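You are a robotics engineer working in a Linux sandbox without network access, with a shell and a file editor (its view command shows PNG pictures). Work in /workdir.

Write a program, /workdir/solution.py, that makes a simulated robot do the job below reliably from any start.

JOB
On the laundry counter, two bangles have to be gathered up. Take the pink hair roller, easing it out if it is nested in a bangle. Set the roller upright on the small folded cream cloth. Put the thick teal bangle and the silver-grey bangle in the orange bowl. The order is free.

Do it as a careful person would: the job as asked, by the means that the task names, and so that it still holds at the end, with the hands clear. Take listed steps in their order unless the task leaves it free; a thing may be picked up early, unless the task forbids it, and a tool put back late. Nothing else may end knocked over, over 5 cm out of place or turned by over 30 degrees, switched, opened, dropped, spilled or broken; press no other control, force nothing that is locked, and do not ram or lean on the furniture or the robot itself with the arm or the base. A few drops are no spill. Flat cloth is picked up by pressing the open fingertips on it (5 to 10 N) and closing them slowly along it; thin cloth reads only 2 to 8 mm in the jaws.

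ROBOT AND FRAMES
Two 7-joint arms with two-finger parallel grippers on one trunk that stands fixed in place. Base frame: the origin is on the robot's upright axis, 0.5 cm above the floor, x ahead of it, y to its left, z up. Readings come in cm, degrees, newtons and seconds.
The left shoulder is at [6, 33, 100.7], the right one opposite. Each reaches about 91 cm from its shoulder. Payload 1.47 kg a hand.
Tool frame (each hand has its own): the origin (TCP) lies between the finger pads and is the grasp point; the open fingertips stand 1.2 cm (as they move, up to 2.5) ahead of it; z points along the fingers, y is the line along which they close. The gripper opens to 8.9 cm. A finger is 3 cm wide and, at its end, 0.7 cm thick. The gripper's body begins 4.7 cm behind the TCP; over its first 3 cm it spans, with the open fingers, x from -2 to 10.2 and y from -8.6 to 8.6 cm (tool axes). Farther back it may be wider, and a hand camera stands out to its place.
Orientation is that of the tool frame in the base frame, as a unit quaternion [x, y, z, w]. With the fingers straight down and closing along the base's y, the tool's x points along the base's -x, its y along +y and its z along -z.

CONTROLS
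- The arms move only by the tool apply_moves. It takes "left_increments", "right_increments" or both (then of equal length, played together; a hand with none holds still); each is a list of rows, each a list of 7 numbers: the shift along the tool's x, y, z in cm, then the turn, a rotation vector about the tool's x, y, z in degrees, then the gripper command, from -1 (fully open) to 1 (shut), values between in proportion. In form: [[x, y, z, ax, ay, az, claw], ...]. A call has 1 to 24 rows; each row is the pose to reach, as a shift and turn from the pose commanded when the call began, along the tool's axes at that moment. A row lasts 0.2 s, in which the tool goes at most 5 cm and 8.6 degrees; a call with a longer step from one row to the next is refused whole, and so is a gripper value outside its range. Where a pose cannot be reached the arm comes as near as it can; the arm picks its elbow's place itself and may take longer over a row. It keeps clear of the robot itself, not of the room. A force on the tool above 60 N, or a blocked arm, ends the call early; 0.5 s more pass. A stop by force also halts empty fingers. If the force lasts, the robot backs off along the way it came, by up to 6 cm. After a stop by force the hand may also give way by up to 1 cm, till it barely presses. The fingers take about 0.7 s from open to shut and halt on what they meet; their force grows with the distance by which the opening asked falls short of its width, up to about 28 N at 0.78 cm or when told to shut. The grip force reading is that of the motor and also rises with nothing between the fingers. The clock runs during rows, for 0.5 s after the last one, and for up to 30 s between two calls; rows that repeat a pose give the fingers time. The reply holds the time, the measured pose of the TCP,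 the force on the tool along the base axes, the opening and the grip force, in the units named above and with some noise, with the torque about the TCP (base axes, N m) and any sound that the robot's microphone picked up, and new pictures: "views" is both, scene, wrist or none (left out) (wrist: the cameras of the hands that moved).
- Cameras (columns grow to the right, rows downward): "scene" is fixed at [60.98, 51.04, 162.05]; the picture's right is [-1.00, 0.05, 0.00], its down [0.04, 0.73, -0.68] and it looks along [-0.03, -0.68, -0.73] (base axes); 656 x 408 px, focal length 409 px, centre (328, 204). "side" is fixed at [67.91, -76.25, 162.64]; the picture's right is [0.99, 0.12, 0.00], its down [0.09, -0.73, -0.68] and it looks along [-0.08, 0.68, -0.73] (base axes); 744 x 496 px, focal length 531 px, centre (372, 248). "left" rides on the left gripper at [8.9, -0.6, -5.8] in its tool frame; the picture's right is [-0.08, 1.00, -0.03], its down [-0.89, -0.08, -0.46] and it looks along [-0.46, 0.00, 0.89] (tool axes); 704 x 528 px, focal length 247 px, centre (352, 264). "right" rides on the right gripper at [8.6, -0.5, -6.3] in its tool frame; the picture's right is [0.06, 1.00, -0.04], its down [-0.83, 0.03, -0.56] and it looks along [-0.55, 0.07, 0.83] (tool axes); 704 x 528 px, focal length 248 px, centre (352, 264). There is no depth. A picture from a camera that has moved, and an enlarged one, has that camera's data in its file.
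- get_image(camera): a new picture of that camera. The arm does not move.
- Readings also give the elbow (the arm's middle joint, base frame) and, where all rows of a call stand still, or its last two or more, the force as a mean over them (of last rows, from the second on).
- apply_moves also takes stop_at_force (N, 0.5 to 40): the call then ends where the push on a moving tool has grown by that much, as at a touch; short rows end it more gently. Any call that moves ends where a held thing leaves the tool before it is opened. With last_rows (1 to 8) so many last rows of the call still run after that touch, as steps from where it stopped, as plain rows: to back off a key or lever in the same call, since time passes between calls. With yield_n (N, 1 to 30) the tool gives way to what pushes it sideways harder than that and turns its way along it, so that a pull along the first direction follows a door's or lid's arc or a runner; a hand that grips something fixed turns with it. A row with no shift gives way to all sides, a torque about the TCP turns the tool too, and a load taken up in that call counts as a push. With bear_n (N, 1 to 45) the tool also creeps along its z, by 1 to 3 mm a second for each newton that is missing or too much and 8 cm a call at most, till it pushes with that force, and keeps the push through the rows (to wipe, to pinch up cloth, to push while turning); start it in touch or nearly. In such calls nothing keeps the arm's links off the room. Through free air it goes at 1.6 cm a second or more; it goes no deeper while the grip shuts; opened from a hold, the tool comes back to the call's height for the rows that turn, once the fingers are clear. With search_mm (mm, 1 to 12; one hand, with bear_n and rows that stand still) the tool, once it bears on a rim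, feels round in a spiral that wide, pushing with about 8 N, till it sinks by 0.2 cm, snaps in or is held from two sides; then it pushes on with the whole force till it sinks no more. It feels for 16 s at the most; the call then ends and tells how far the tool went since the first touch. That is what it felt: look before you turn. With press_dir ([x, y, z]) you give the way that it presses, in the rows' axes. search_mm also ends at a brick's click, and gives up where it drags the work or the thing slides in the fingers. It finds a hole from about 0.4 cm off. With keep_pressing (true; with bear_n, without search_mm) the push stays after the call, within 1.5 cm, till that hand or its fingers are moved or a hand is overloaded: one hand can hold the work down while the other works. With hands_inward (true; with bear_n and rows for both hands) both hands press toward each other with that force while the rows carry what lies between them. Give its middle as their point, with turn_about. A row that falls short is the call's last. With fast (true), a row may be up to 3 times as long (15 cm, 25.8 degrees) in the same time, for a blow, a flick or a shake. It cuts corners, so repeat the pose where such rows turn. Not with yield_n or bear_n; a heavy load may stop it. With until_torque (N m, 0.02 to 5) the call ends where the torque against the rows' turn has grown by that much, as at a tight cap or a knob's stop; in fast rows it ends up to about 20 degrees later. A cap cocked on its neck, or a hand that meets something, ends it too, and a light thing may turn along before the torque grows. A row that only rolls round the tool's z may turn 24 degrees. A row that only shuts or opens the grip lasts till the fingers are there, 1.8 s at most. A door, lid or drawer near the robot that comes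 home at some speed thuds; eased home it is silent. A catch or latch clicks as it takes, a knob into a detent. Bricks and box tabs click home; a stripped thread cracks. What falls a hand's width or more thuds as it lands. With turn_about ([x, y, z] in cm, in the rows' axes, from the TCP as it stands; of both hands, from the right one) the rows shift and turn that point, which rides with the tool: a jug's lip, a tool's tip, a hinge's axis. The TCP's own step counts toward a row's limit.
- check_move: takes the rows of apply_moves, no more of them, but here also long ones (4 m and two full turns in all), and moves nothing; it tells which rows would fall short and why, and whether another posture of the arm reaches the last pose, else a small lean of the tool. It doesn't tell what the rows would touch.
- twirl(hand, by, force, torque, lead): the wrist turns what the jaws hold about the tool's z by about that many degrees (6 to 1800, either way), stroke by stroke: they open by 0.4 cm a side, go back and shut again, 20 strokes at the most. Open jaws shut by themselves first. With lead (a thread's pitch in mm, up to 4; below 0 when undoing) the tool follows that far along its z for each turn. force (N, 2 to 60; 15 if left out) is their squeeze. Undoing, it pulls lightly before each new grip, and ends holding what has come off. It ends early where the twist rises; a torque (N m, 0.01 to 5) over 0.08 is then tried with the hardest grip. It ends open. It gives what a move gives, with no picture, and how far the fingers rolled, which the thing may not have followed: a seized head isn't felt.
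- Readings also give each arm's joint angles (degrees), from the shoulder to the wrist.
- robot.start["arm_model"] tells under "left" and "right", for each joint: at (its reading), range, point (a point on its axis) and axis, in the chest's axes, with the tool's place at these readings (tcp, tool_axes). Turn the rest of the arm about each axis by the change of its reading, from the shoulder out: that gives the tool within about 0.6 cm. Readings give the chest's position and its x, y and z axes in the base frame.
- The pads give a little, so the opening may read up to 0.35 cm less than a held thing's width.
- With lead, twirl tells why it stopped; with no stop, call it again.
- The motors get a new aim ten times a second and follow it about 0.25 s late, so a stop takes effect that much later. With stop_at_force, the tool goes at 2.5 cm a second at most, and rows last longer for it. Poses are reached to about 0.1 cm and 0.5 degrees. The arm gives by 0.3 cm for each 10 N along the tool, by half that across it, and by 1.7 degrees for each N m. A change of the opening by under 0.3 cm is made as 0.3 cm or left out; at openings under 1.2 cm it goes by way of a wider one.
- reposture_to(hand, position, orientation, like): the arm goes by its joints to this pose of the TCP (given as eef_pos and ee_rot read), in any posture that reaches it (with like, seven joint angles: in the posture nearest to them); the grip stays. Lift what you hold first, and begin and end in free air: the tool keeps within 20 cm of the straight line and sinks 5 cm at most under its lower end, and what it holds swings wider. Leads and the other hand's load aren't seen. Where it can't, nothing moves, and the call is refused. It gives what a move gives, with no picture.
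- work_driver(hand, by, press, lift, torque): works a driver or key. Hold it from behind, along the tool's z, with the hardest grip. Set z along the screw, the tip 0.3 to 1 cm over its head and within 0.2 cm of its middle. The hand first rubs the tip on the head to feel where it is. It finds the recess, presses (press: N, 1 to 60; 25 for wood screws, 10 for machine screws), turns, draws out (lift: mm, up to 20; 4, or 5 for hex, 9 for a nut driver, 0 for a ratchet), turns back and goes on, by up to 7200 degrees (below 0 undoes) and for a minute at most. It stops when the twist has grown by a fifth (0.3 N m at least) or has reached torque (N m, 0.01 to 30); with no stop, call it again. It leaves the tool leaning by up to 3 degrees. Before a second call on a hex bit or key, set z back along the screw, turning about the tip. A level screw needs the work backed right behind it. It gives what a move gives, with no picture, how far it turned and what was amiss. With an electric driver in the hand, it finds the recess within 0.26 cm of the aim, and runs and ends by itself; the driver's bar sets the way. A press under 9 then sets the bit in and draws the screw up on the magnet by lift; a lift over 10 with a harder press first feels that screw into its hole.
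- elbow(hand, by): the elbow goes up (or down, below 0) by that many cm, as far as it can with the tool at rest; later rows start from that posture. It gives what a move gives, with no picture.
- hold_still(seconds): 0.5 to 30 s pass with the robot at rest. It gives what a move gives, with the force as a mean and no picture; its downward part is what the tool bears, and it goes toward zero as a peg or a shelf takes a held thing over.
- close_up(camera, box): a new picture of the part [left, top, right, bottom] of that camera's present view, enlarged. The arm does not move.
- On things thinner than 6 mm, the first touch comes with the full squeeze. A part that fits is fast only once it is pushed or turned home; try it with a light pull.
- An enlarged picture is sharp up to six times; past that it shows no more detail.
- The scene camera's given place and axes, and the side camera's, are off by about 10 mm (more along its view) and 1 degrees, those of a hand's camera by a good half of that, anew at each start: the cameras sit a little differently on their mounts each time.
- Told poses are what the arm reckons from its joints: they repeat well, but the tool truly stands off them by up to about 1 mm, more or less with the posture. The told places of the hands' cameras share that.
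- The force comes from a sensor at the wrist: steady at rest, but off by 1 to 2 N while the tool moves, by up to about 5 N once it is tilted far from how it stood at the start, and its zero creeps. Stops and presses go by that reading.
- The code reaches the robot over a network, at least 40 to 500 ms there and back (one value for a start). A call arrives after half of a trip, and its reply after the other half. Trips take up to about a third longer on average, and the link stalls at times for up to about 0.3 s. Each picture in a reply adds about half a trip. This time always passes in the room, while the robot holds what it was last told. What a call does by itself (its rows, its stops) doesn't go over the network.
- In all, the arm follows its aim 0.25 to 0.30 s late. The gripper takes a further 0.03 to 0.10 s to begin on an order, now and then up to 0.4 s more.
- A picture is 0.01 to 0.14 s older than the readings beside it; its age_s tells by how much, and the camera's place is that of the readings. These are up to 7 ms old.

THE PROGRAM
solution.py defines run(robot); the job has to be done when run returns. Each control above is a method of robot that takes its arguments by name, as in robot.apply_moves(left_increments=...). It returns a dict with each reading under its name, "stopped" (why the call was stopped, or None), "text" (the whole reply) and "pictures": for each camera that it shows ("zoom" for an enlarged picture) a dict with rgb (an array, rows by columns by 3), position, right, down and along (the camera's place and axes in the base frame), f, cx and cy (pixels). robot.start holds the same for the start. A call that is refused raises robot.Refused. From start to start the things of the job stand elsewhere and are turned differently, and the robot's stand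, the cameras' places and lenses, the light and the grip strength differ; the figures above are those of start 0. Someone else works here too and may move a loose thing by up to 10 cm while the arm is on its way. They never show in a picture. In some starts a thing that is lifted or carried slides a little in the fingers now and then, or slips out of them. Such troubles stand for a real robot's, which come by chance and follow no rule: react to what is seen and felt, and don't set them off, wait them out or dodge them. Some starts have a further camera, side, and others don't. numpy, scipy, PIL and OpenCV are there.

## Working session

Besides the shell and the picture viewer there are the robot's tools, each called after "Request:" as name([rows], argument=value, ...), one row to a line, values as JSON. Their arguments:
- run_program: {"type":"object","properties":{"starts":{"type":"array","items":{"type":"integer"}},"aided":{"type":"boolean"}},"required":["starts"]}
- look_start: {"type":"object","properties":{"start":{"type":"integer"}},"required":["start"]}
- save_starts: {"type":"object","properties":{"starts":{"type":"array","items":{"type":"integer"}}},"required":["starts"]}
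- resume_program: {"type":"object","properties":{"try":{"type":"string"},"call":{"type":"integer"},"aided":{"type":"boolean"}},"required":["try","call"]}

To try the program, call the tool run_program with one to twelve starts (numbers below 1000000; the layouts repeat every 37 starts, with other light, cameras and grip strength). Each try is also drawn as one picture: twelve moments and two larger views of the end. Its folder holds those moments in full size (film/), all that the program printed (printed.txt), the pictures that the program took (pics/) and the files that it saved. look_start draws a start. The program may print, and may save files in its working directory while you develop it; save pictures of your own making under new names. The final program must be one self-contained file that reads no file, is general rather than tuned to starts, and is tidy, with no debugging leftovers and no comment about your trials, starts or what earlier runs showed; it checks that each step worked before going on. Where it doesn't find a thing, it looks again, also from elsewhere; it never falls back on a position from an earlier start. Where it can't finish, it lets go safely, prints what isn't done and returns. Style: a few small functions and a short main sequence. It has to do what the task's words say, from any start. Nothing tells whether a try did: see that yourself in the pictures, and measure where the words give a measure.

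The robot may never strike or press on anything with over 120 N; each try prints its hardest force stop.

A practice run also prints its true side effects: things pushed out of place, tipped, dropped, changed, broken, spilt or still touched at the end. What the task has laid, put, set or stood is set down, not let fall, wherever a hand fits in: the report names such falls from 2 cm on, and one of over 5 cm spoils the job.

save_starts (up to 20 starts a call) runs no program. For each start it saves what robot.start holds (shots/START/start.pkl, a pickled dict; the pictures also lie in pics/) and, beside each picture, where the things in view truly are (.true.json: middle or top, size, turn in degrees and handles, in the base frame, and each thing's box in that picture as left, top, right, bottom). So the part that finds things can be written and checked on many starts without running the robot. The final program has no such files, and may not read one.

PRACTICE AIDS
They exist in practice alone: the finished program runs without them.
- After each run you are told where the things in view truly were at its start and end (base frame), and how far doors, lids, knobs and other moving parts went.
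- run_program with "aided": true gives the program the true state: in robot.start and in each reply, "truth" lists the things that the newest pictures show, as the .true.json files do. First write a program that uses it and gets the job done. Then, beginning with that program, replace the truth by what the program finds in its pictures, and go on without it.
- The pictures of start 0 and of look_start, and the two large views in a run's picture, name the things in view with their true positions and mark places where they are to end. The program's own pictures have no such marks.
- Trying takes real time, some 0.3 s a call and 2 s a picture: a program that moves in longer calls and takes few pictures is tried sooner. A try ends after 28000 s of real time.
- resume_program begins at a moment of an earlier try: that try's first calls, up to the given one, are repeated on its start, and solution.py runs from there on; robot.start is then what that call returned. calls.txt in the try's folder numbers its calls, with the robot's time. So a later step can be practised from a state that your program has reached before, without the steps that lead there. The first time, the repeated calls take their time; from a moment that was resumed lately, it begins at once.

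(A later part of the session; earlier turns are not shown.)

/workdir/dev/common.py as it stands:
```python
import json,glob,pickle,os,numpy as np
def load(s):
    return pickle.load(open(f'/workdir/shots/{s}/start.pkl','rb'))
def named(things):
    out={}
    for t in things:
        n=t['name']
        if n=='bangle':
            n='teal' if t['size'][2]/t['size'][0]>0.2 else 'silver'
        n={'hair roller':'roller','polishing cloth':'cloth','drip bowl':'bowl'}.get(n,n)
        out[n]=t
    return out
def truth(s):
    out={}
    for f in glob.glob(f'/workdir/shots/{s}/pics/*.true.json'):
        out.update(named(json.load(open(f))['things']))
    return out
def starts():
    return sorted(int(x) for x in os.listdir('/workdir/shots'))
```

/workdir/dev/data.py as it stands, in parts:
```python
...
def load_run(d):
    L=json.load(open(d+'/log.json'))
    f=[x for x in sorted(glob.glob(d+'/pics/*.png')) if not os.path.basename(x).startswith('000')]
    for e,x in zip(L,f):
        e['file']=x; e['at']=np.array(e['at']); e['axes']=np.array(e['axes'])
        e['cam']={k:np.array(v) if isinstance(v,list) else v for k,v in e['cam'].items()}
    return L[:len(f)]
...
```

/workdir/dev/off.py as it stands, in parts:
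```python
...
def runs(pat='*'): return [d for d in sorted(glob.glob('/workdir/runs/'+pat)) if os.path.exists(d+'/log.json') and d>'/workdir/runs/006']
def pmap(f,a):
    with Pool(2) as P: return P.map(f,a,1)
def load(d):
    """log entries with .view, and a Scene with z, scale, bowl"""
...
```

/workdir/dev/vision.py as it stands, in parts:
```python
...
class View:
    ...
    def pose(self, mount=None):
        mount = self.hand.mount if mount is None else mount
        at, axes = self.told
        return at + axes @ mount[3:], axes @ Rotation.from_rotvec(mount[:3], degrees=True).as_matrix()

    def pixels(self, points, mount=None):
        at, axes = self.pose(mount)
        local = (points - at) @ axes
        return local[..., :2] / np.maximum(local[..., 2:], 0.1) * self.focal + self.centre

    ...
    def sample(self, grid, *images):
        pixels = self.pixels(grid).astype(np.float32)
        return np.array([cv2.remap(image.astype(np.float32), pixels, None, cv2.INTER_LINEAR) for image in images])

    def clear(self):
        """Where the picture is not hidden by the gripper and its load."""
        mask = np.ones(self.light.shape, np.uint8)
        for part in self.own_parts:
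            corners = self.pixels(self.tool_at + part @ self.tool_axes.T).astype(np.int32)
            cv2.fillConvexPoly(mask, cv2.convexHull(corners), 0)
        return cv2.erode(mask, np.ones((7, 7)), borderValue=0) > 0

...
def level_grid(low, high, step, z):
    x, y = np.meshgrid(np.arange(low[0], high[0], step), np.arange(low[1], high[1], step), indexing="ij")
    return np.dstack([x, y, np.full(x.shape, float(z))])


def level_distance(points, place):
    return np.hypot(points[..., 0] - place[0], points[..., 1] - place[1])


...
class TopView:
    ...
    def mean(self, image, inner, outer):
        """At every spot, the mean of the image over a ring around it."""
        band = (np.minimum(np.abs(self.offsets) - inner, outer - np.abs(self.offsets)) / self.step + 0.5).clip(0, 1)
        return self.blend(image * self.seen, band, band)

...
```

```bash
cd /workdir/dev; sed -n 30,82p bak2/plan.py; grep -n "def pinkness" -A48 bak2/vision.py | head -90; cat off.py; ls ../runs | tail -30; ls ../runs/025_start7401 ../runs/025_start7401/pics | head -80
```

```text
    cost = max(intrusion(posts, hand.body(point, axes, opening)) for point in (at, *np.linspace(near, top, 4)))
    sideways = 1 - heading(hand.bearing(at) - 90) @ axes[:, 1]
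    cost += 0.6 * sideways + max(0, 22 - stretch.min()) / 3 + max(0, stretch.max() - 60) / 15
    cost += 2 * sum(level_distance(old.at, at) < 2 and np.abs(old.axes - axes).max() < 0.25 for old in hand.tried)
    return Plan(cost=cost, hand=hand, at=at, axes=axes, near=near, top=top, hover=top, opening=opening, by_touch=False)


def roller_load(scene, lean, fallen):
    """Points in the tool frame on the roller, held by its upper end with the fingers at a lean from its axis."""
    grip = [-1.4 * np.sign(lean), 0, 0.3] if fallen else [-0.6 * np.sin(np.radians(lean)), 0, -0.5]
    ends = np.vstack([circle(ROLLER_RADIUS), circle(ROLLER_RADIUS) - ROLLER_HEIGHT * UP])
    return (scene.scale * ends - grip) @ orient(0, lean)


def plan_hold(scene, hand, middle, load, turns, opening):
    """The best of some turns of the hand for holding the roller with its middle at a point."""
    posts = scene.posts(without="roller")
    return cheapest(plan_visit(hand, posts, middle - axes @ load.mean(0), axes, opening, 2.8, scene.rim + 9)
                    for axes in turns)


def plan_upright(scene, hand, foot, load, lean):
    """How to hold the roller as it stands at foot."""
    swings = np.arange(-90, 91, 5) if lean > 0 else np.r_[-150:-59:5, 60:151:5]
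    turns = [orient(hand.bearing(foot) + swing, lean) for swing in swings]
    plan = plan_hold(scene, hand, foot + ROLLER_HEIGHT * scene.scale / 2 * UP, load, turns, 4.8)
    if hand.taken and plan.cost < np.inf and lean > 0:
        plan.hover = plan.near
    return plan


def plan_fallen(scene, hand, foot, load, lean):
    """How to hold the roller by either end as it lies at foot."""
    yaw = np.degrees(np.arctan2(scene.roller_axis[1], scene.roller_axis[0]))
    turns = [orient(yaw + swing, lean - 90 * np.sign(lean)) for swing in (0, 180)]
    turns = [axes for axes in turns if heading(hand.bearing(foot) - 90) @ axes[:, 1] > -0.8]
    return plan_hold(scene, hand, foot + ROLLER_RADIUS * scene.scale * UP, load, turns, 5.6)


def plan_roller_move(scene):
    fallen, plans = scene.roller_axis is not UP, []
    leans = np.r_[-60:-34:5, 40:71:5] if fallen else np.r_[20:66:5]
    for hand, lean in itertools.product(scene.hands, leans):
        load = roller_load(scene, lean, fallen)
        plan = (plan_fallen if fallen else plan_upright)(scene, hand, scene.place("roller"), load, lean)
        plan.cost += plan_upright(scene, hand, scene.cloth_top(), load, lean).cost + abs(abs(lean) - 28) / 25
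        plan.load, plan.lean, plan.width, plan.by_touch = load, lean, 2 * ROLLER_RADIUS * scene.scale, fallen
        plans.append(plan)
    return cheapest(plans)


def plan_pinch(scene, hand, name):
    """How to pinch a bangle's wall with the fingertips' lower corners, which cannot wedge in its hole."""
256:def pinkness(top):
257-    red, blue = (cv2.GaussianBlur(image, (0, 0), 0.15 / top.step) for image in (top.red, top.blue))
258-    return (1.7 - np.hypot(red - 0.06, blue - 0.11) / 0.075).clip(0, 1)
259-
260-
261-def fallen_score(top, scale):
262-    """On its side, the roller is a pink patch of about its own size."""
263-    core, inside, around = (top.mean(pinkness(top), *scale * np.array(ring)) for ring in ((-1, 1.2), (-1, 3.3), (4.2, 5.5)))
264-    return (2 * core * (inside - 2 * around)).clip(0)
265-
266-
267-def fallen_axis(top, place):
268-    offsets = (top.grid - place) @ [1, 1j, 0]
269-    return heading(np.angle(np.sum(offsets[(pinkness(top) > 0.7) & (np.abs(offsets) < 4.5)] ** 2), deg=True) / 2)
270-
271-
272-def cloth_score(top, scale):
273-    """The cloth is a rounded rectangle of about the counter's colour that darkens towards its outline."""
274-    best = 0
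275-    for turn in np.exp(1j * np.radians(np.arange(0, 180, 5))):
276-        local = top.offsets / turn / scale
277-        beyond = np.abs([local.real, local.imag]).T - CLOTH_HALF + CLOTH_CORNER
278-        distance = scale * (np.linalg.norm(beyond.clip(0), axis=2).T - CLOTH_CORNER)
279-        (along, across), band = np.gradient(distance, top.step), np.exp(-(distance / 0.2) ** 2)
280-        best = np.maximum(best, top.blend(top.slopes, -band * (along + 1j * across), band))
281-    cream = top.mean(np.hypot(top.red, top.blue + 0.05) < 0.11, 2.5, 6 * scale)
282-    return 0.87 * best * (cream / 0.4 - 0.7).clip(0, 1)
283-
284-
285-# For each way in which a thing may rest, the height at which it shows best and how well a spot matches it.
286-LOOKS = {"cloth": [(0.9, cloth_score)], "roller": [(ROLLER_HEIGHT, roller_score), (ROLLER_RADIUS, fallen_score)],
287-         "teal": [(BANGLES["teal"][1], teal_score)], "silver": [(BANGLES["silver"][1], silver_score)]}
"""offline helpers"""
import glob,pickle,os,sys,time
from data import *
exec(''.join(open('/workdir/dev/%s.py'%n).read() for n in ('motion','vision','scene','plan')))
from multiprocessing import Pool
np.set_printoptions(precision=2,suppress=True,linewidth=200,legacy='1.25')
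cv2.setNumThreads(1)
def runs(pat='*'): return [d for d in sorted(glob.glob('/workdir/runs/'+pat)) if os.path.exists(d+'/log.json') and d>'/workdir/runs/006']
def pmap(f,a):
    with Pool(2) as P: return P.map(f,a,1)
def load(d):
    """log entries with .view, and a Scene with z, scale, bowl"""
    L=load_run(d);H={s:Plan(mount=np.zeros(6),tint=np.zeros(2),side=s,loads=lambda:[],shoulder=np.array([6,33*k,100.7])) for s,k in (('left',1),('right',-1))}
    def view(e):
        h=H[e['side']];h.at,h.axes,h.opening=e['at'],e['axes'],e['opening'];h.loads=lambda:[np.array(x) for x in e.get('loads',[])];return View(h,pic(e))
    f=d+'/cache.pkl'
    if not os.path.exists(f):
        n=12 if L[11]['tag']=='survey' else 10;vs=[view(e) for e in L[:n]]
        for own in (vs[:n//2],vs[n//2:]):
            own[0].hand.mount=calibrate(own);balance_colours(own,level_grid((50,-60),(95,60),1,88.7))
        b,_=find_bowl(vs)
        for own in (vs[:n//2],vs[n//2:]): balance_colours(own,level_grid(b-26,b+[12,26,0,0],1,b[2]))
        pickle.dump(({s:(h.mount,h.tint) for s,h in H.items()},b),open(f,'wb'))
    c,b=pickle.load(open(f,'rb'))
    for s in H: H[s].mount,H[s].tint=c[s]
    S=Scene(list(H.values()));S.z,S.scale=b[2:];S.places['bowl']=b[:3]
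    return L,view,S
017_start3771
018_start3749
018_start3753
018_start3760
018_start3796
019_start1999
019_start2014
019_start3701
019_start3708
019_start3743
019_start3753
020_start3737
020_start3742
020_start3750
021_start3753
022_start3753
023_start3753
024_start3742
025_start7400
025_start7401
025_start7402
025_start7403
025_start7404
025_start7405
025_start7406
025_start7407
025_start7408
025_start7409
025_start7410
025_start7411
../runs/025_start7401:
calls.txt
film
film.png
pics
printed.txt
solution.py

../runs/025_start7401/pics:
000_left.json
000_left.png
000_right.json
000_right.png
000_scene.json
000_scene.png
000_side.json
000_side.png
005_left.json
005_left.png
007_left.json
007_left.png
010_left.json
010_left.png
012_left.json
012_left.png
015_left.json
015_left.png
017_left.json
017_left.png
021_right.json
021_right.png
023_right.json
023_right.png
026_right.json
026_right.png
028_right.json
028_right.png
031_right.json
031_right.png
033_right.json
033_right.png
038_left.json
038_left.png
042_left.json
042_left.png
059_left.json
059_left.png
062_left.json
062_left.png
064_left.json
064_left.png
066_left.json
066_left.png
069_left.json
069_left.png
071_left.json
071_left.png
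075_right.json
075_right.png
077_right.json
077_right.png
079_right.json
079_right.png
082_right.json
082_right.png
084_right.json
084_right.png
086_right.json
086_right.png
092_left.json
092_left.png
095_left.json
095_left.png
097_left.json
097_left.png
099_left.json
099_left.png
102_left.json
102_left.png
104_left.json
```

```bash
cd /workdir/runs; cat 025_start7401/printed.txt; sed -n 30,75p 025_start7401/calls.txt | cut -c1-220; ls -d 012* 020*
```

```text
Trouble: the left hand was stopped: stopped in row 13 (left hand): the held thing left the tool; the commanded pose is now the measured one
Trouble: the hair roller has not been found
Trouble: the hair roller has not been found
Trouble: the hair roller has not been found
Trouble: the hair roller has not been found
Trouble: the hair roller has not been found
Trouble: the hair roller has not been found
Trouble: the hair roller has not been found
Trouble: the hair roller has not been found
Trouble: the hair roller has not been found
Trouble: the hair roller has not been found
Trouble: the hair roller has not been found
Trouble: the hair roller has not been found
Trouble: the hair roller has not been found
Trouble: the hair roller has not been found
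Trouble: the hair roller has not been found
NOT DONE: the hair roller has not been seen upright on the cloth.
The teal bangle is in the bowl.
The silver bangle is in the bowl.
30 62.3 s get_image
31 65.8 s apply_moves
32 70.6 s apply_moves
33 70.7 s get_image
34 72.9 s apply_moves
35 75.3 s apply_moves
36 77.2 s apply_moves
37 80.7 s apply_moves
38 82.5 s apply_moves
39 84.8 s apply_moves
40 86.4 s apply_moves
41 87.9 s apply_moves
42 92.4 s apply_moves
43 93.4 s reposture_to
44 95.3 s reposture_to
45 97.1 s apply_moves
46 97.2 s get_image
47 98.8 s apply_moves
48 98.9 s get_image
49 100.9 s apply_moves
50 101.0 s get_image
51 103.7 s apply_moves
52 103.8 s get_image
53 106.2 s apply_moves
54 106.3 s get_image
55 108.0 s apply_moves
56 108.1 s get_image
57 112.4 s apply_moves
58 114.0 s apply_moves
59 114.0 s get_image
60 115.7 s apply_moves
61 115.8 s get_image
62 118.0 s apply_moves
63 118.1 s get_image
64 120.8 s apply_moves
65 120.9 s get_image
66 123.3 s apply_moves
67 123.4 s get_image
68 125.1 s apply_moves
69 125.2 s get_image
70 142.1 s apply_moves
71 144.0 s reposture_to
72 145.9 s reposture_to
73 147.3 s apply_moves
74 147.4 s get_image
75 149.9 s apply_moves
012_start2020
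012_start2021
012_start2022
012_start2026
012_start2030
012_start2032
020_start3737
020_start3742
020_start3750
```

```bash
cd /workdir/dev; cat data.py; python3 - <<'E'
from off import *
for d in runs('012*')+runs('020*')+runs('011*')+runs('009_start2000'):
    L=load_run(d)
    out=[]
    for i,e in enumerate(L):
        t=e['truth'].get('roller')
        if t and t['tilt']>20: out.append((i,e['tag'],e['side'][0]))
    if out:
        print(d,len(L),out[0],out[-1]); 
        last=None
        for i,_,_ in out:
            t=L[i]['truth']['roller']
            if last is None or np.linalg.norm(np.array(t['centre'])-last)>.3 : print('   ',i,L[i]['tag'],t); last=np.array(t['centre'])
E
```

```text
import json,glob,cv2,numpy as np,os
def load_run(d):
    L=json.load(open(d+'/log.json'))
    f=[x for x in sorted(glob.glob(d+'/pics/*.png')) if not os.path.basename(x).startswith('000')]
    for e,x in zip(L,f):
        e['file']=x; e['at']=np.array(e['at']); e['axes']=np.array(e['axes'])
        e['cam']={k:np.array(v) if isinstance(v,list) else v for k,v in e['cam'].items()}
    return L[:len(f)]
def pic(e):
    return dict(e['cam'],rgb=cv2.imread(e['file'])[...,::-1].copy())
/workdir/runs/012_start2020 58 (14, 'survey', 'l') (57, 'take', 'l')
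    14 survey {'name': 'hair roller', 'centre': [76.7, 20.4, 85.3], 'size': [3.0, 3.0, 5.7], 'yaw': -74.0, 'tilt': 90, 'foot_top_z': [83.2, 87.4]}
    28 approach {'name': 'hair roller', 'centre': [84.7, 23.2, 98.6], 'size': [3.0, 3.0, 5.7], 'yaw': 80.0, 'tilt': 179, 'foot_top_z': [95.7, 101.4]}
    29 overlook {'name': 'hair roller', 'centre': [86.6, 21.9, 87.8], 'size': [3.0, 3.0, 5.7], 'yaw': 80.0, 'tilt': 180, 'foot_top_z': [84.9, 90.6]}
    32 approach {'name': 'hair roller', 'centre': [83.1, 20.3, 98.9], 'size': [3.0, 3.0, 5.7], 'yaw': -68.0, 'tilt': 90, 'foot_top_z': [97.3, 100.5]}
    33 overlook {'name': 'hair roller', 'centre': [85.3, 21.2, 86.4], 'size': [3.0, 3.0, 5.7], 'yaw': -67.0, 'tilt': 90, 'foot_top_z': [84.7, 88.2]}
    44 approach {'name': 'hair roller', 'centre': [84.8, 23.5, 98.6], 'size': [3.0, 3.0, 5.7], 'yaw': 43.0, 'tilt': 179, 'foot_top_z': [95.7, 101.4]}
    45 overlook {'name': 'hair roller', 'centre': [86.7, 21.9, 87.8], 'size': [3.0, 3.0, 5.7], 'yaw': 43.0, 'tilt': 180, 'foot_top_z': [84.9, 90.6]}
/workdir/runs/012_start2021 57 (14, 'survey', 'l') (56, 'take', 'l')
    14 survey {'name': 'hair roller', 'centre': [61.0, 21.7, 86.7], 'size': [3.1, 3.1, 5.8], 'yaw': -125.0, 'tilt': 90, 'foot_top_z': [85.1, 88.4]}
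    28 approach {'name': 'hair roller', 'centre': [64.0, 31.1, 99.8], 'size': [3.1, 3.1, 5.8], 'yaw': -166.0, 'tilt': 178, 'foot_top_z': [96.8, 102.7]}
    29 overlook {'name': 'hair roller', 'centre': [63.1, 33.4, 89.2], 'size': [3.1, 3.1, 5.8], 'yaw': -166.0, 'tilt': 180, 'foot_top_z': [86.3, 92.1]}
/workdir/runs/012_start2022 62 (14, 'survey', 'l') (61, 'take/approach', 'l')
    14 survey {'name': 'hair roller', 'centre': [30.9, 54.7, 92.1], 'size': [3.3, 3.3, 6.2], 'yaw': 104.0, 'tilt': 90, 'foot_top_z': [89.7, 94.4]}
    36 approach {'name': 'hair roller', 'centre': [30.8, 55.0, 92.1], 'size': [3.3, 3.3, 6.2], 'yaw': 104.0, 'tilt': 90, 'foot_top_z': [89.8, 94.4]}
/workdir/runs/012_start2030 44 (14, 'survey', 'l') (43, 'take', 'l')
    14 survey {'name': 'hair roller', 'centre': [70.8, 15.6, 86.3], 'size': [3.1, 3.1, 5.7], 'yaw': -119.0, 'tilt': 84, 'foot_top_z': [84.3, 88.3]}
/workdir/runs/020_start3742 310 (14, 'survey', 'l') (309, 'survey', 'r')
    14 survey {'name': 'hair roller', 'centre': [69.5, 16.5, 81.8], 'size': [3.0, 3.0, 5.5], 'yaw': -90.0, 'tilt': 90, 'foot_top_z': [79.7, 83.9]}
/workdir/runs/020_start3750 296 (14, 'survey', 'l') (295, 'survey', 'r')
    14 survey {'name': 'hair roller', 'centre': [75.8, -4.3, 85.9], 'size': [3.1, 3.1, 5.8], 'yaw': -120.0, 'tilt': 90, 'foot_top_z': [84.0, 87.9]}
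    100 take/approach {'name': 'hair roller', 'centre': [73.1, -4.2, 85.9], 'size': [3.1, 3.1, 5.8], 'yaw': -115.0, 'tilt': 90, 'foot_top_z': [84.1, 87.7]}
/workdir/runs/011_start2019 139 (14, 'survey', 'l') (138, '', 'r')
    14 survey {'name': 'hair roller', 'centre': [59.1, 12.0, 82.7], 'size': [3.0, 3.0, 5.6], 'yaw': 115.0, 'tilt': 90, 'foot_top_z': [80.8, 84.6]}
/workdir/runs/011_start2025 67 (14, 'survey', 'l') (66, '', 'l')
    14 survey {'name': 'hair roller', 'centre': [56.8, 18.7, 85.7], 'size': [3.1, 3.1, 5.7], 'yaw': -132.0, 'tilt': 90, 'foot_top_z': [83.8, 87.7]}
/workdir/runs/011_start2027 65 (14, 'survey', 'l') (64, '', 'r')
    14 survey {'name': 'hair roller', 'centre': [56.2, -20.3, 94.9], 'size': [3.3, 3.3, 6.3], 'yaw': 143.0, 'tilt': 78, 'foot_top_z': [92.0, 97.9]}
    29 overlook {'name': 'hair roller', 'centre': [56.8, -20.2, 94.9], 'size': [3.3, 3.3, 6.3], 'yaw': 150.0, 'tilt': 78, 'foot_top_z': [92.0, 97.9]}
/workdir/runs/011_start2028 65 (14, 'survey', 'l') (64, '', 'r')
    14 survey {'name': 'hair roller', 'centre': [71.5, 1.5, 84.2], 'size': [3.0, 3.0, 5.7], 'yaw': 36.0, 'tilt': 90, 'foot_top_z': [82.2, 86.2]}
/workdir/runs/009_start2000 160 (12, 'survey', 'l') (159, 'survey', 'r')
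    12 survey {'name': 'hair roller', 'centre': [45.3, -16.9, 2.0], 'size': [3.4, 3.4, 6.4], 'yaw': -175.0, 'tilt': 90, 'foot_top_z': [-0.2, 4.2]}
```

View /workdir/runs/025_start7401/film.png

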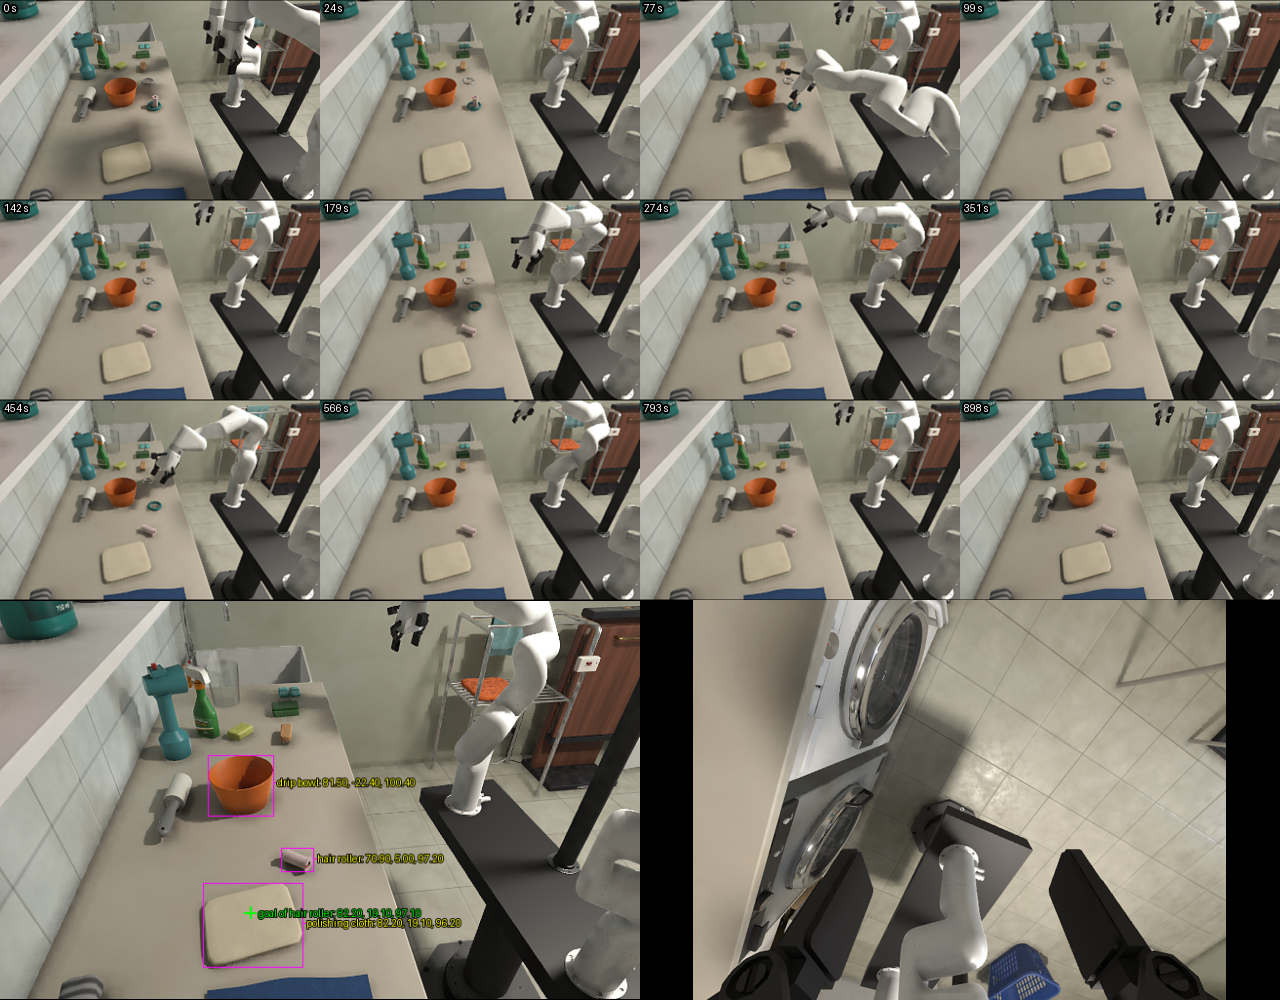

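```bash
cd /workdir/dev; cat > mk_fallen.py <<'E'
from off import *
rows=[]
for d in ['012_start2020','012_start2021','012_start2030','020_start3742','020_start3750','011_start2025','011_start2028']:
    L,view,S=load('/workdir/runs/'+d)
    c=[]
    for i,e in enumerate(L[14:29]):
        t=e['truth'].get('roller')
        if not t or t['tilt']<20: continue
        v=view(e);p=np.array(t['centre']);px=v.pixels(p);dist=np.linalg.norm(p-v.pose()[0])
        if 20<px[0]<684 and 20<px[1]<508: c.append((dist,i,v,px))
    c.sort(key=lambda x:x[0]);tiles=[]
    for dist,i,v,px in c[:7]:
        r=int(5.5*v.focal/dist)
        im=cv2.getRectSubPix(v.rgb,(2*r,2*r),tuple(map(float,px)));im=cv2.resize(im,(180,180),interpolation=cv2.INTER_CUBIC)
        cv2.putText(im,'%s %d %.0f'%(d[-4:],i+14,dist),(2,12),0,.4,(0,0,0));tiles.append(im)
    while len(tiles)<7: tiles.append(np.zeros((180,180,3),np.uint8))
    rows.append(np.hstack(tiles))
cv2.imwrite('m1.jpg',np.vstack(rows)[...,::-1])
E
python3 mk_fallen.py
```

```text
(no output)
```

View /workdir/dev/m1.jpg

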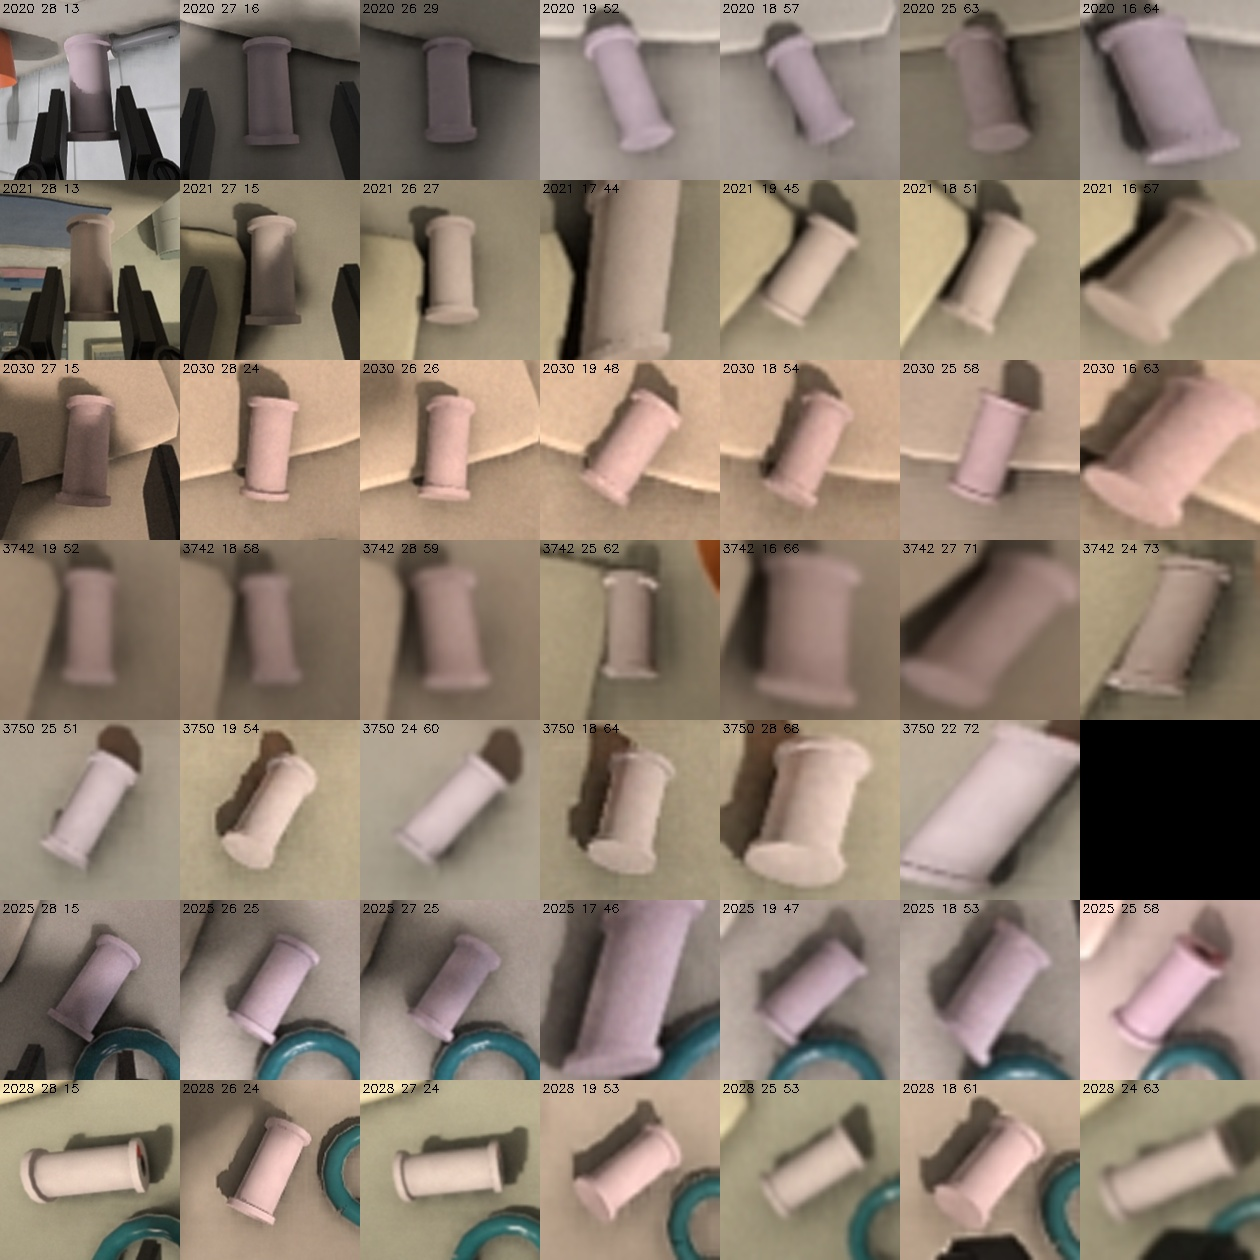

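```bash
cd /workdir/runs; grep -l "left the tool" */printed.txt | tr '\n' ' '; echo; ls -d */ | wc -l; for f in $(grep -l "left the tool" */trace.txt); do echo $f; grep -m1 -B1 -A3 "left the tool" $f | cut -c1-170; done | head -80; cd ../dev; python3 - <<'E'
import pickle,glob
s=pickle.load(open(sorted(glob.glob('/workdir/shots/*/start.pkl'))[0],'rb'))
print(s['arm_model']['left']['range'])
E
cat ev_plan.py
```

```text
009_start2000/printed.txt 025_start7401/printed.txt 025_start7408/printed.txt 
150
009_start2000/trace.txt
    l t 79.0 take [ 58.12 -26.43 112.47] w 3.32 F [-0.2, -0.3, 1.0] q [-110  -48  132   49   43   55  -15]  
    l t 81.7 approach/travel [ 71.77  -3.04 112.65] w 0.0 F [-0.2, 0.4, 0.8] q [-118  -38  127   69   42   49  -20] stopped in row 10 (left hand): the held thing left the
      moved roller [ 58.4 -26.8 110. ] -> [55.   5.2 95.8] tilt 92 in tool [-1.2  0.   2.2] -> [-25.1   0.8   0.9]
  TROUBLE the left hand was stopped: stopped in row 10 (left hand): the held thing left the tool; the commanded pose is now the measured one
    l t 83.6 back_off/grip [ 71.77  -3.04 112.66] w 0.0 F [-0.3, -0.9, 1.0] q [-118  -38  127   69   42   49  -20]  {'heard': 'thud, thud'}
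016_start3727/trace.txt
    l t 118.7 take/touch [50.83 20.33 87.19] w 3.36 F [0.0, -0.6, 0.4] q [ 14  -1   7 158  18 -18 -10] stopped in row 20 (left hand): the force on the tool changed by as 
    l t 121.2 take/grip [50.83 20.34 87.25] w 1.36 F [0.2, -0.6, 2.6] q [ 14  -1   7 158  18 -17 -10] stopped in row 4 (left hand): the held thing left the tool; the comm
    l t 123.0 take [50.84 20.27 89.67] w 1.36 F [-0.2, -0.7, -0.2] q [  9  -6  14 156  30 -12 -20]  
    l t 129.1 approach/travel [50.83 20.29 99.01] w 1.36 F [-0.1, -0.8, 0.0] q [-10 -24  30 151  31  12 -19]  
    l t 132.6 approach/travel [77.53 11.61 99.78] w 1.32 F [0.0, -0.5, -0.1] q [ -6  40  34  73 -29  45 -10]  
[[-175.0, 175.0], [-116.0, 118.0], [-175.0, 175.0], [-3.0, 181.0], [-175.0, 175.0], [-95.0, 178.0], [-175.0, 175.0]]
from off import *
import common
robot=Plan(start=common.load(0));hands=[Hand(robot,'left'),Hand(robot,'right')]
A={l:T for l,s,T in pickle.load(open('layouts.pkl','rb')) if s<37}
for d in runs():
    T={}
    for e in json.load(open(d+'/log.json'))[::-1]: T.update(e['truth'])
    if 'bowl' in T: A[int(d.split('start')[1].split('_')[0])%37]=T
def info(p):
    if p.cost==np.inf: return 'NONE'
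    h=p.hand;a=p.axes;tilt=np.degrees(np.arccos(-a[2,2]));yaw=np.degrees(np.arctan2(a[1,2],a[0,2]));roll=Rotation.from_matrix(orient(yaw,tilt).T@a).as_rotvec(degrees=True)[2]
    return f"{h.side[0]} c{p.cost:.1f} ({tilt:.0f},{yaw-h.bearing(p.at):.0f},{roll:.0f})"
def scene(l):
    T=A[l];S=Scene(hands);S.scale=s=T['bowl']['size'][2]/9.07;S.z=z=T['bowl']['foot_top_z'][0];S.places={n:np.r_[T[n]['centre'][:2],z] for n in('bowl','roller','teal','silver','cloth')};S.clutter=[];S.bowl_home=S.places['bowl'][:2]
    for k,v in{'hand steamer':(30,5,10,1),'stain spray':(30,5,10,1),'bar of laundry soap':(4,4.5,4.5,1),'stain brush':(4,4.5,4.5,1)}.items():
        if k in T: S.clutter.append((*T[k]['centre'][:2],z,*v))
    return S
def base(l):
    S=scene(l);s,z=S.scale,S.z
    t=time.time();p=plan_roller_move(S);o=f"{l} roller {info(p)}";S.places['roller']=S.cloth_top()
    for n in BANGLES:
        p=plan_bangle_move(S,n);o+=f" | {n} {info(p)}"
        if p.cost<np.inf:
            q=plan_lay(S,p.hand,n,p.load);G=(q.at+p.load@q.axes.T)[:,2]-z-.3-BANGLES[n][1]*s;o+=f" lay {info(q)} {G.mean():.1f}/{G.min():.1f}"
    return o+f" {time.time()-t:.0f}s"
def fallen(l):
    rng=np.random.default_rng(l);o=str(l)
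    for k in range(4):
        S=scene(l);P=S.places;P['roller']=P['roller']+rng.uniform(.2,.8)*(P['cloth']-P['roller']);S.roller_axis=heading(rng.uniform(0,180))
        o+=' | '+info(plan_roller_move(S))
    return o
def moved(l):
    rng=np.random.default_rng(l);o=str(l)
    for n in ('bowl','cloth','silver','teal'):
        o+=' '+n
        for k in range(4):
            for _ in range(200):
                S=scene(l);P=S.places;p=P[n]+rng.uniform(5,10)*heading(rng.uniform(0,360));r=dict(bowl=8,cloth=8,silver=4,teal=4)
                if all(level_distance(p,P[m])>r[m]+r[n]+1 for m in r if m!=n) and all(level_distance(p,c)>r[n]+5 for c in S.clutter):break
            P[n]=p
            if n=='teal': P['roller']=p
            c=[plan_roller_move(S).cost] if n in('cloth','teal') else []
            P['roller']=S.cloth_top()
            c+=[plan_bangle_move(S,m).cost for m in BANGLES if n in(m,'bowl')]
            o+=' %.0f'%max(c)
    return o
def seq(S,names=('roller','teal','silver')):
    P=S.places;o=''
    for n in ('roller','teal','silver'):
        f=(lambda:plan_roller_move(S)) if n=='roller' else (lambda:plan_bangle_move(S,n))
        if n in names:
            c=f().cost;o+=' %s%.1f'%(n[0],c)
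            if c>EASY_COST:
                t=time.time();g=better_bowl_place(S,f)
                if g is None: o+='[stay]'
                else: L=level_distance(g,P['bowl']);P['bowl']=g;o+='[slide %.0f home %.0f -> %.1f %.0fs]'%(L,level_distance(g,S.bowl_home),f().cost,time.time()-t)
        if n=='roller': P[n]=S.cloth_top()
        else: del P[n]
    return o
def plain(l): return str(l)+seq(scene(l))
def upset(l):
    rng=np.random.default_rng(l+100);o=str(l)
    for n,names in (('bowl','roller teal silver'),)*3+(('cloth','roller'),('silver','silver'),('teal','roller teal')):
        for _ in range(200):
            S=scene(l);P=S.places;p=P[n]+rng.uniform(5,10)*heading(rng.uniform(0,360));r=dict(bowl=7.5,cloth=8,silver=4,teal=4)
            if all(level_distance(p,P[m])>(r[m]+r[n])*S.scale+.5 for m in r if m!=n) and all(level_distance(p,c)>r[n]+5 for c in S.clutter):break
        P[n]=p
        if n=='teal': P['roller']=p
        q=seq(S,names)
        if '[' in q: o+=' || '+n+'@%.0f'%min(level_distance(p,h.shoulder) for h in hands)+q
    print(o,flush=True);return ''
if __name__=='__main__':
    for o in pmap(globals()[sys.argv[1]],[int(a) for a in sys.argv[2:]] or range(37)): print(o)
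```

```bash
cd /workdir/dev; cat > t.py <<'E'
from off import *
def f(d):
    try: L,view,S=load(d)
    except Exception as e: return []
    out=[]
    for i,e in enumerate(L[:14]):
        t=e['truth'].get('roller')
        if not t: continue
        p=np.array(t['centre']);
        cam=e['cam'];loc=(p-cam['position'])@np.c_[cam['right'],cam['down'],cam['along']]
        px=loc[:2]/loc[2]*cam['f']+[352,264];dist=np.linalg.norm(loc)
        if loc[2]>0 and 20<px[0]<684 and 20<px[1]<380 and dist<60 and level_distance(p,cam['position'])>.5*dist:
            v=view(e);r,b,c=v.sample(level_grid(p-.4,p+.4,.2,p[2]),v.red,v.blue,v.clear())
            if c.min()>.9: out.append((int(d.split('start')[1]),dist,r.mean(),b.mean()))
    return out
R=np.array(sum(pmap(f,[d for d in runs() if '/01' in d]),[]))
print(len(R));
for k in (2,3): print(np.percentile(R[:,k],[1,3,10,25,50,75,90,97,99]).round(3).tolist())
print(np.percentile(R[:,2]+R[:,3],[1,3,10,25,50,75,90,97,99]).round(3).tolist())
print(np.percentile(R[:,3]-R[:,2],[1,3,10,25,50,75,90,97,99]).round(3).tolist())
E
time python3 t.py
```

```text
88
[-0.02, 0.025, 0.039, 0.046, 0.058, 0.072, 0.081, 0.096, 0.102]
[0.019, 0.03, 0.063, 0.073, 0.085, 0.101, 0.121, 0.142, 0.157]
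[0.081, 0.104, 0.116, 0.127, 0.142, 0.162, 0.179, 0.203, 0.214]
[-0.078, -0.062, -0.006, 0.013, 0.027, 0.046, 0.081, 0.112, 0.132]
real	0m1.945s
user	0m2.816s
sys	0m0.464s
```

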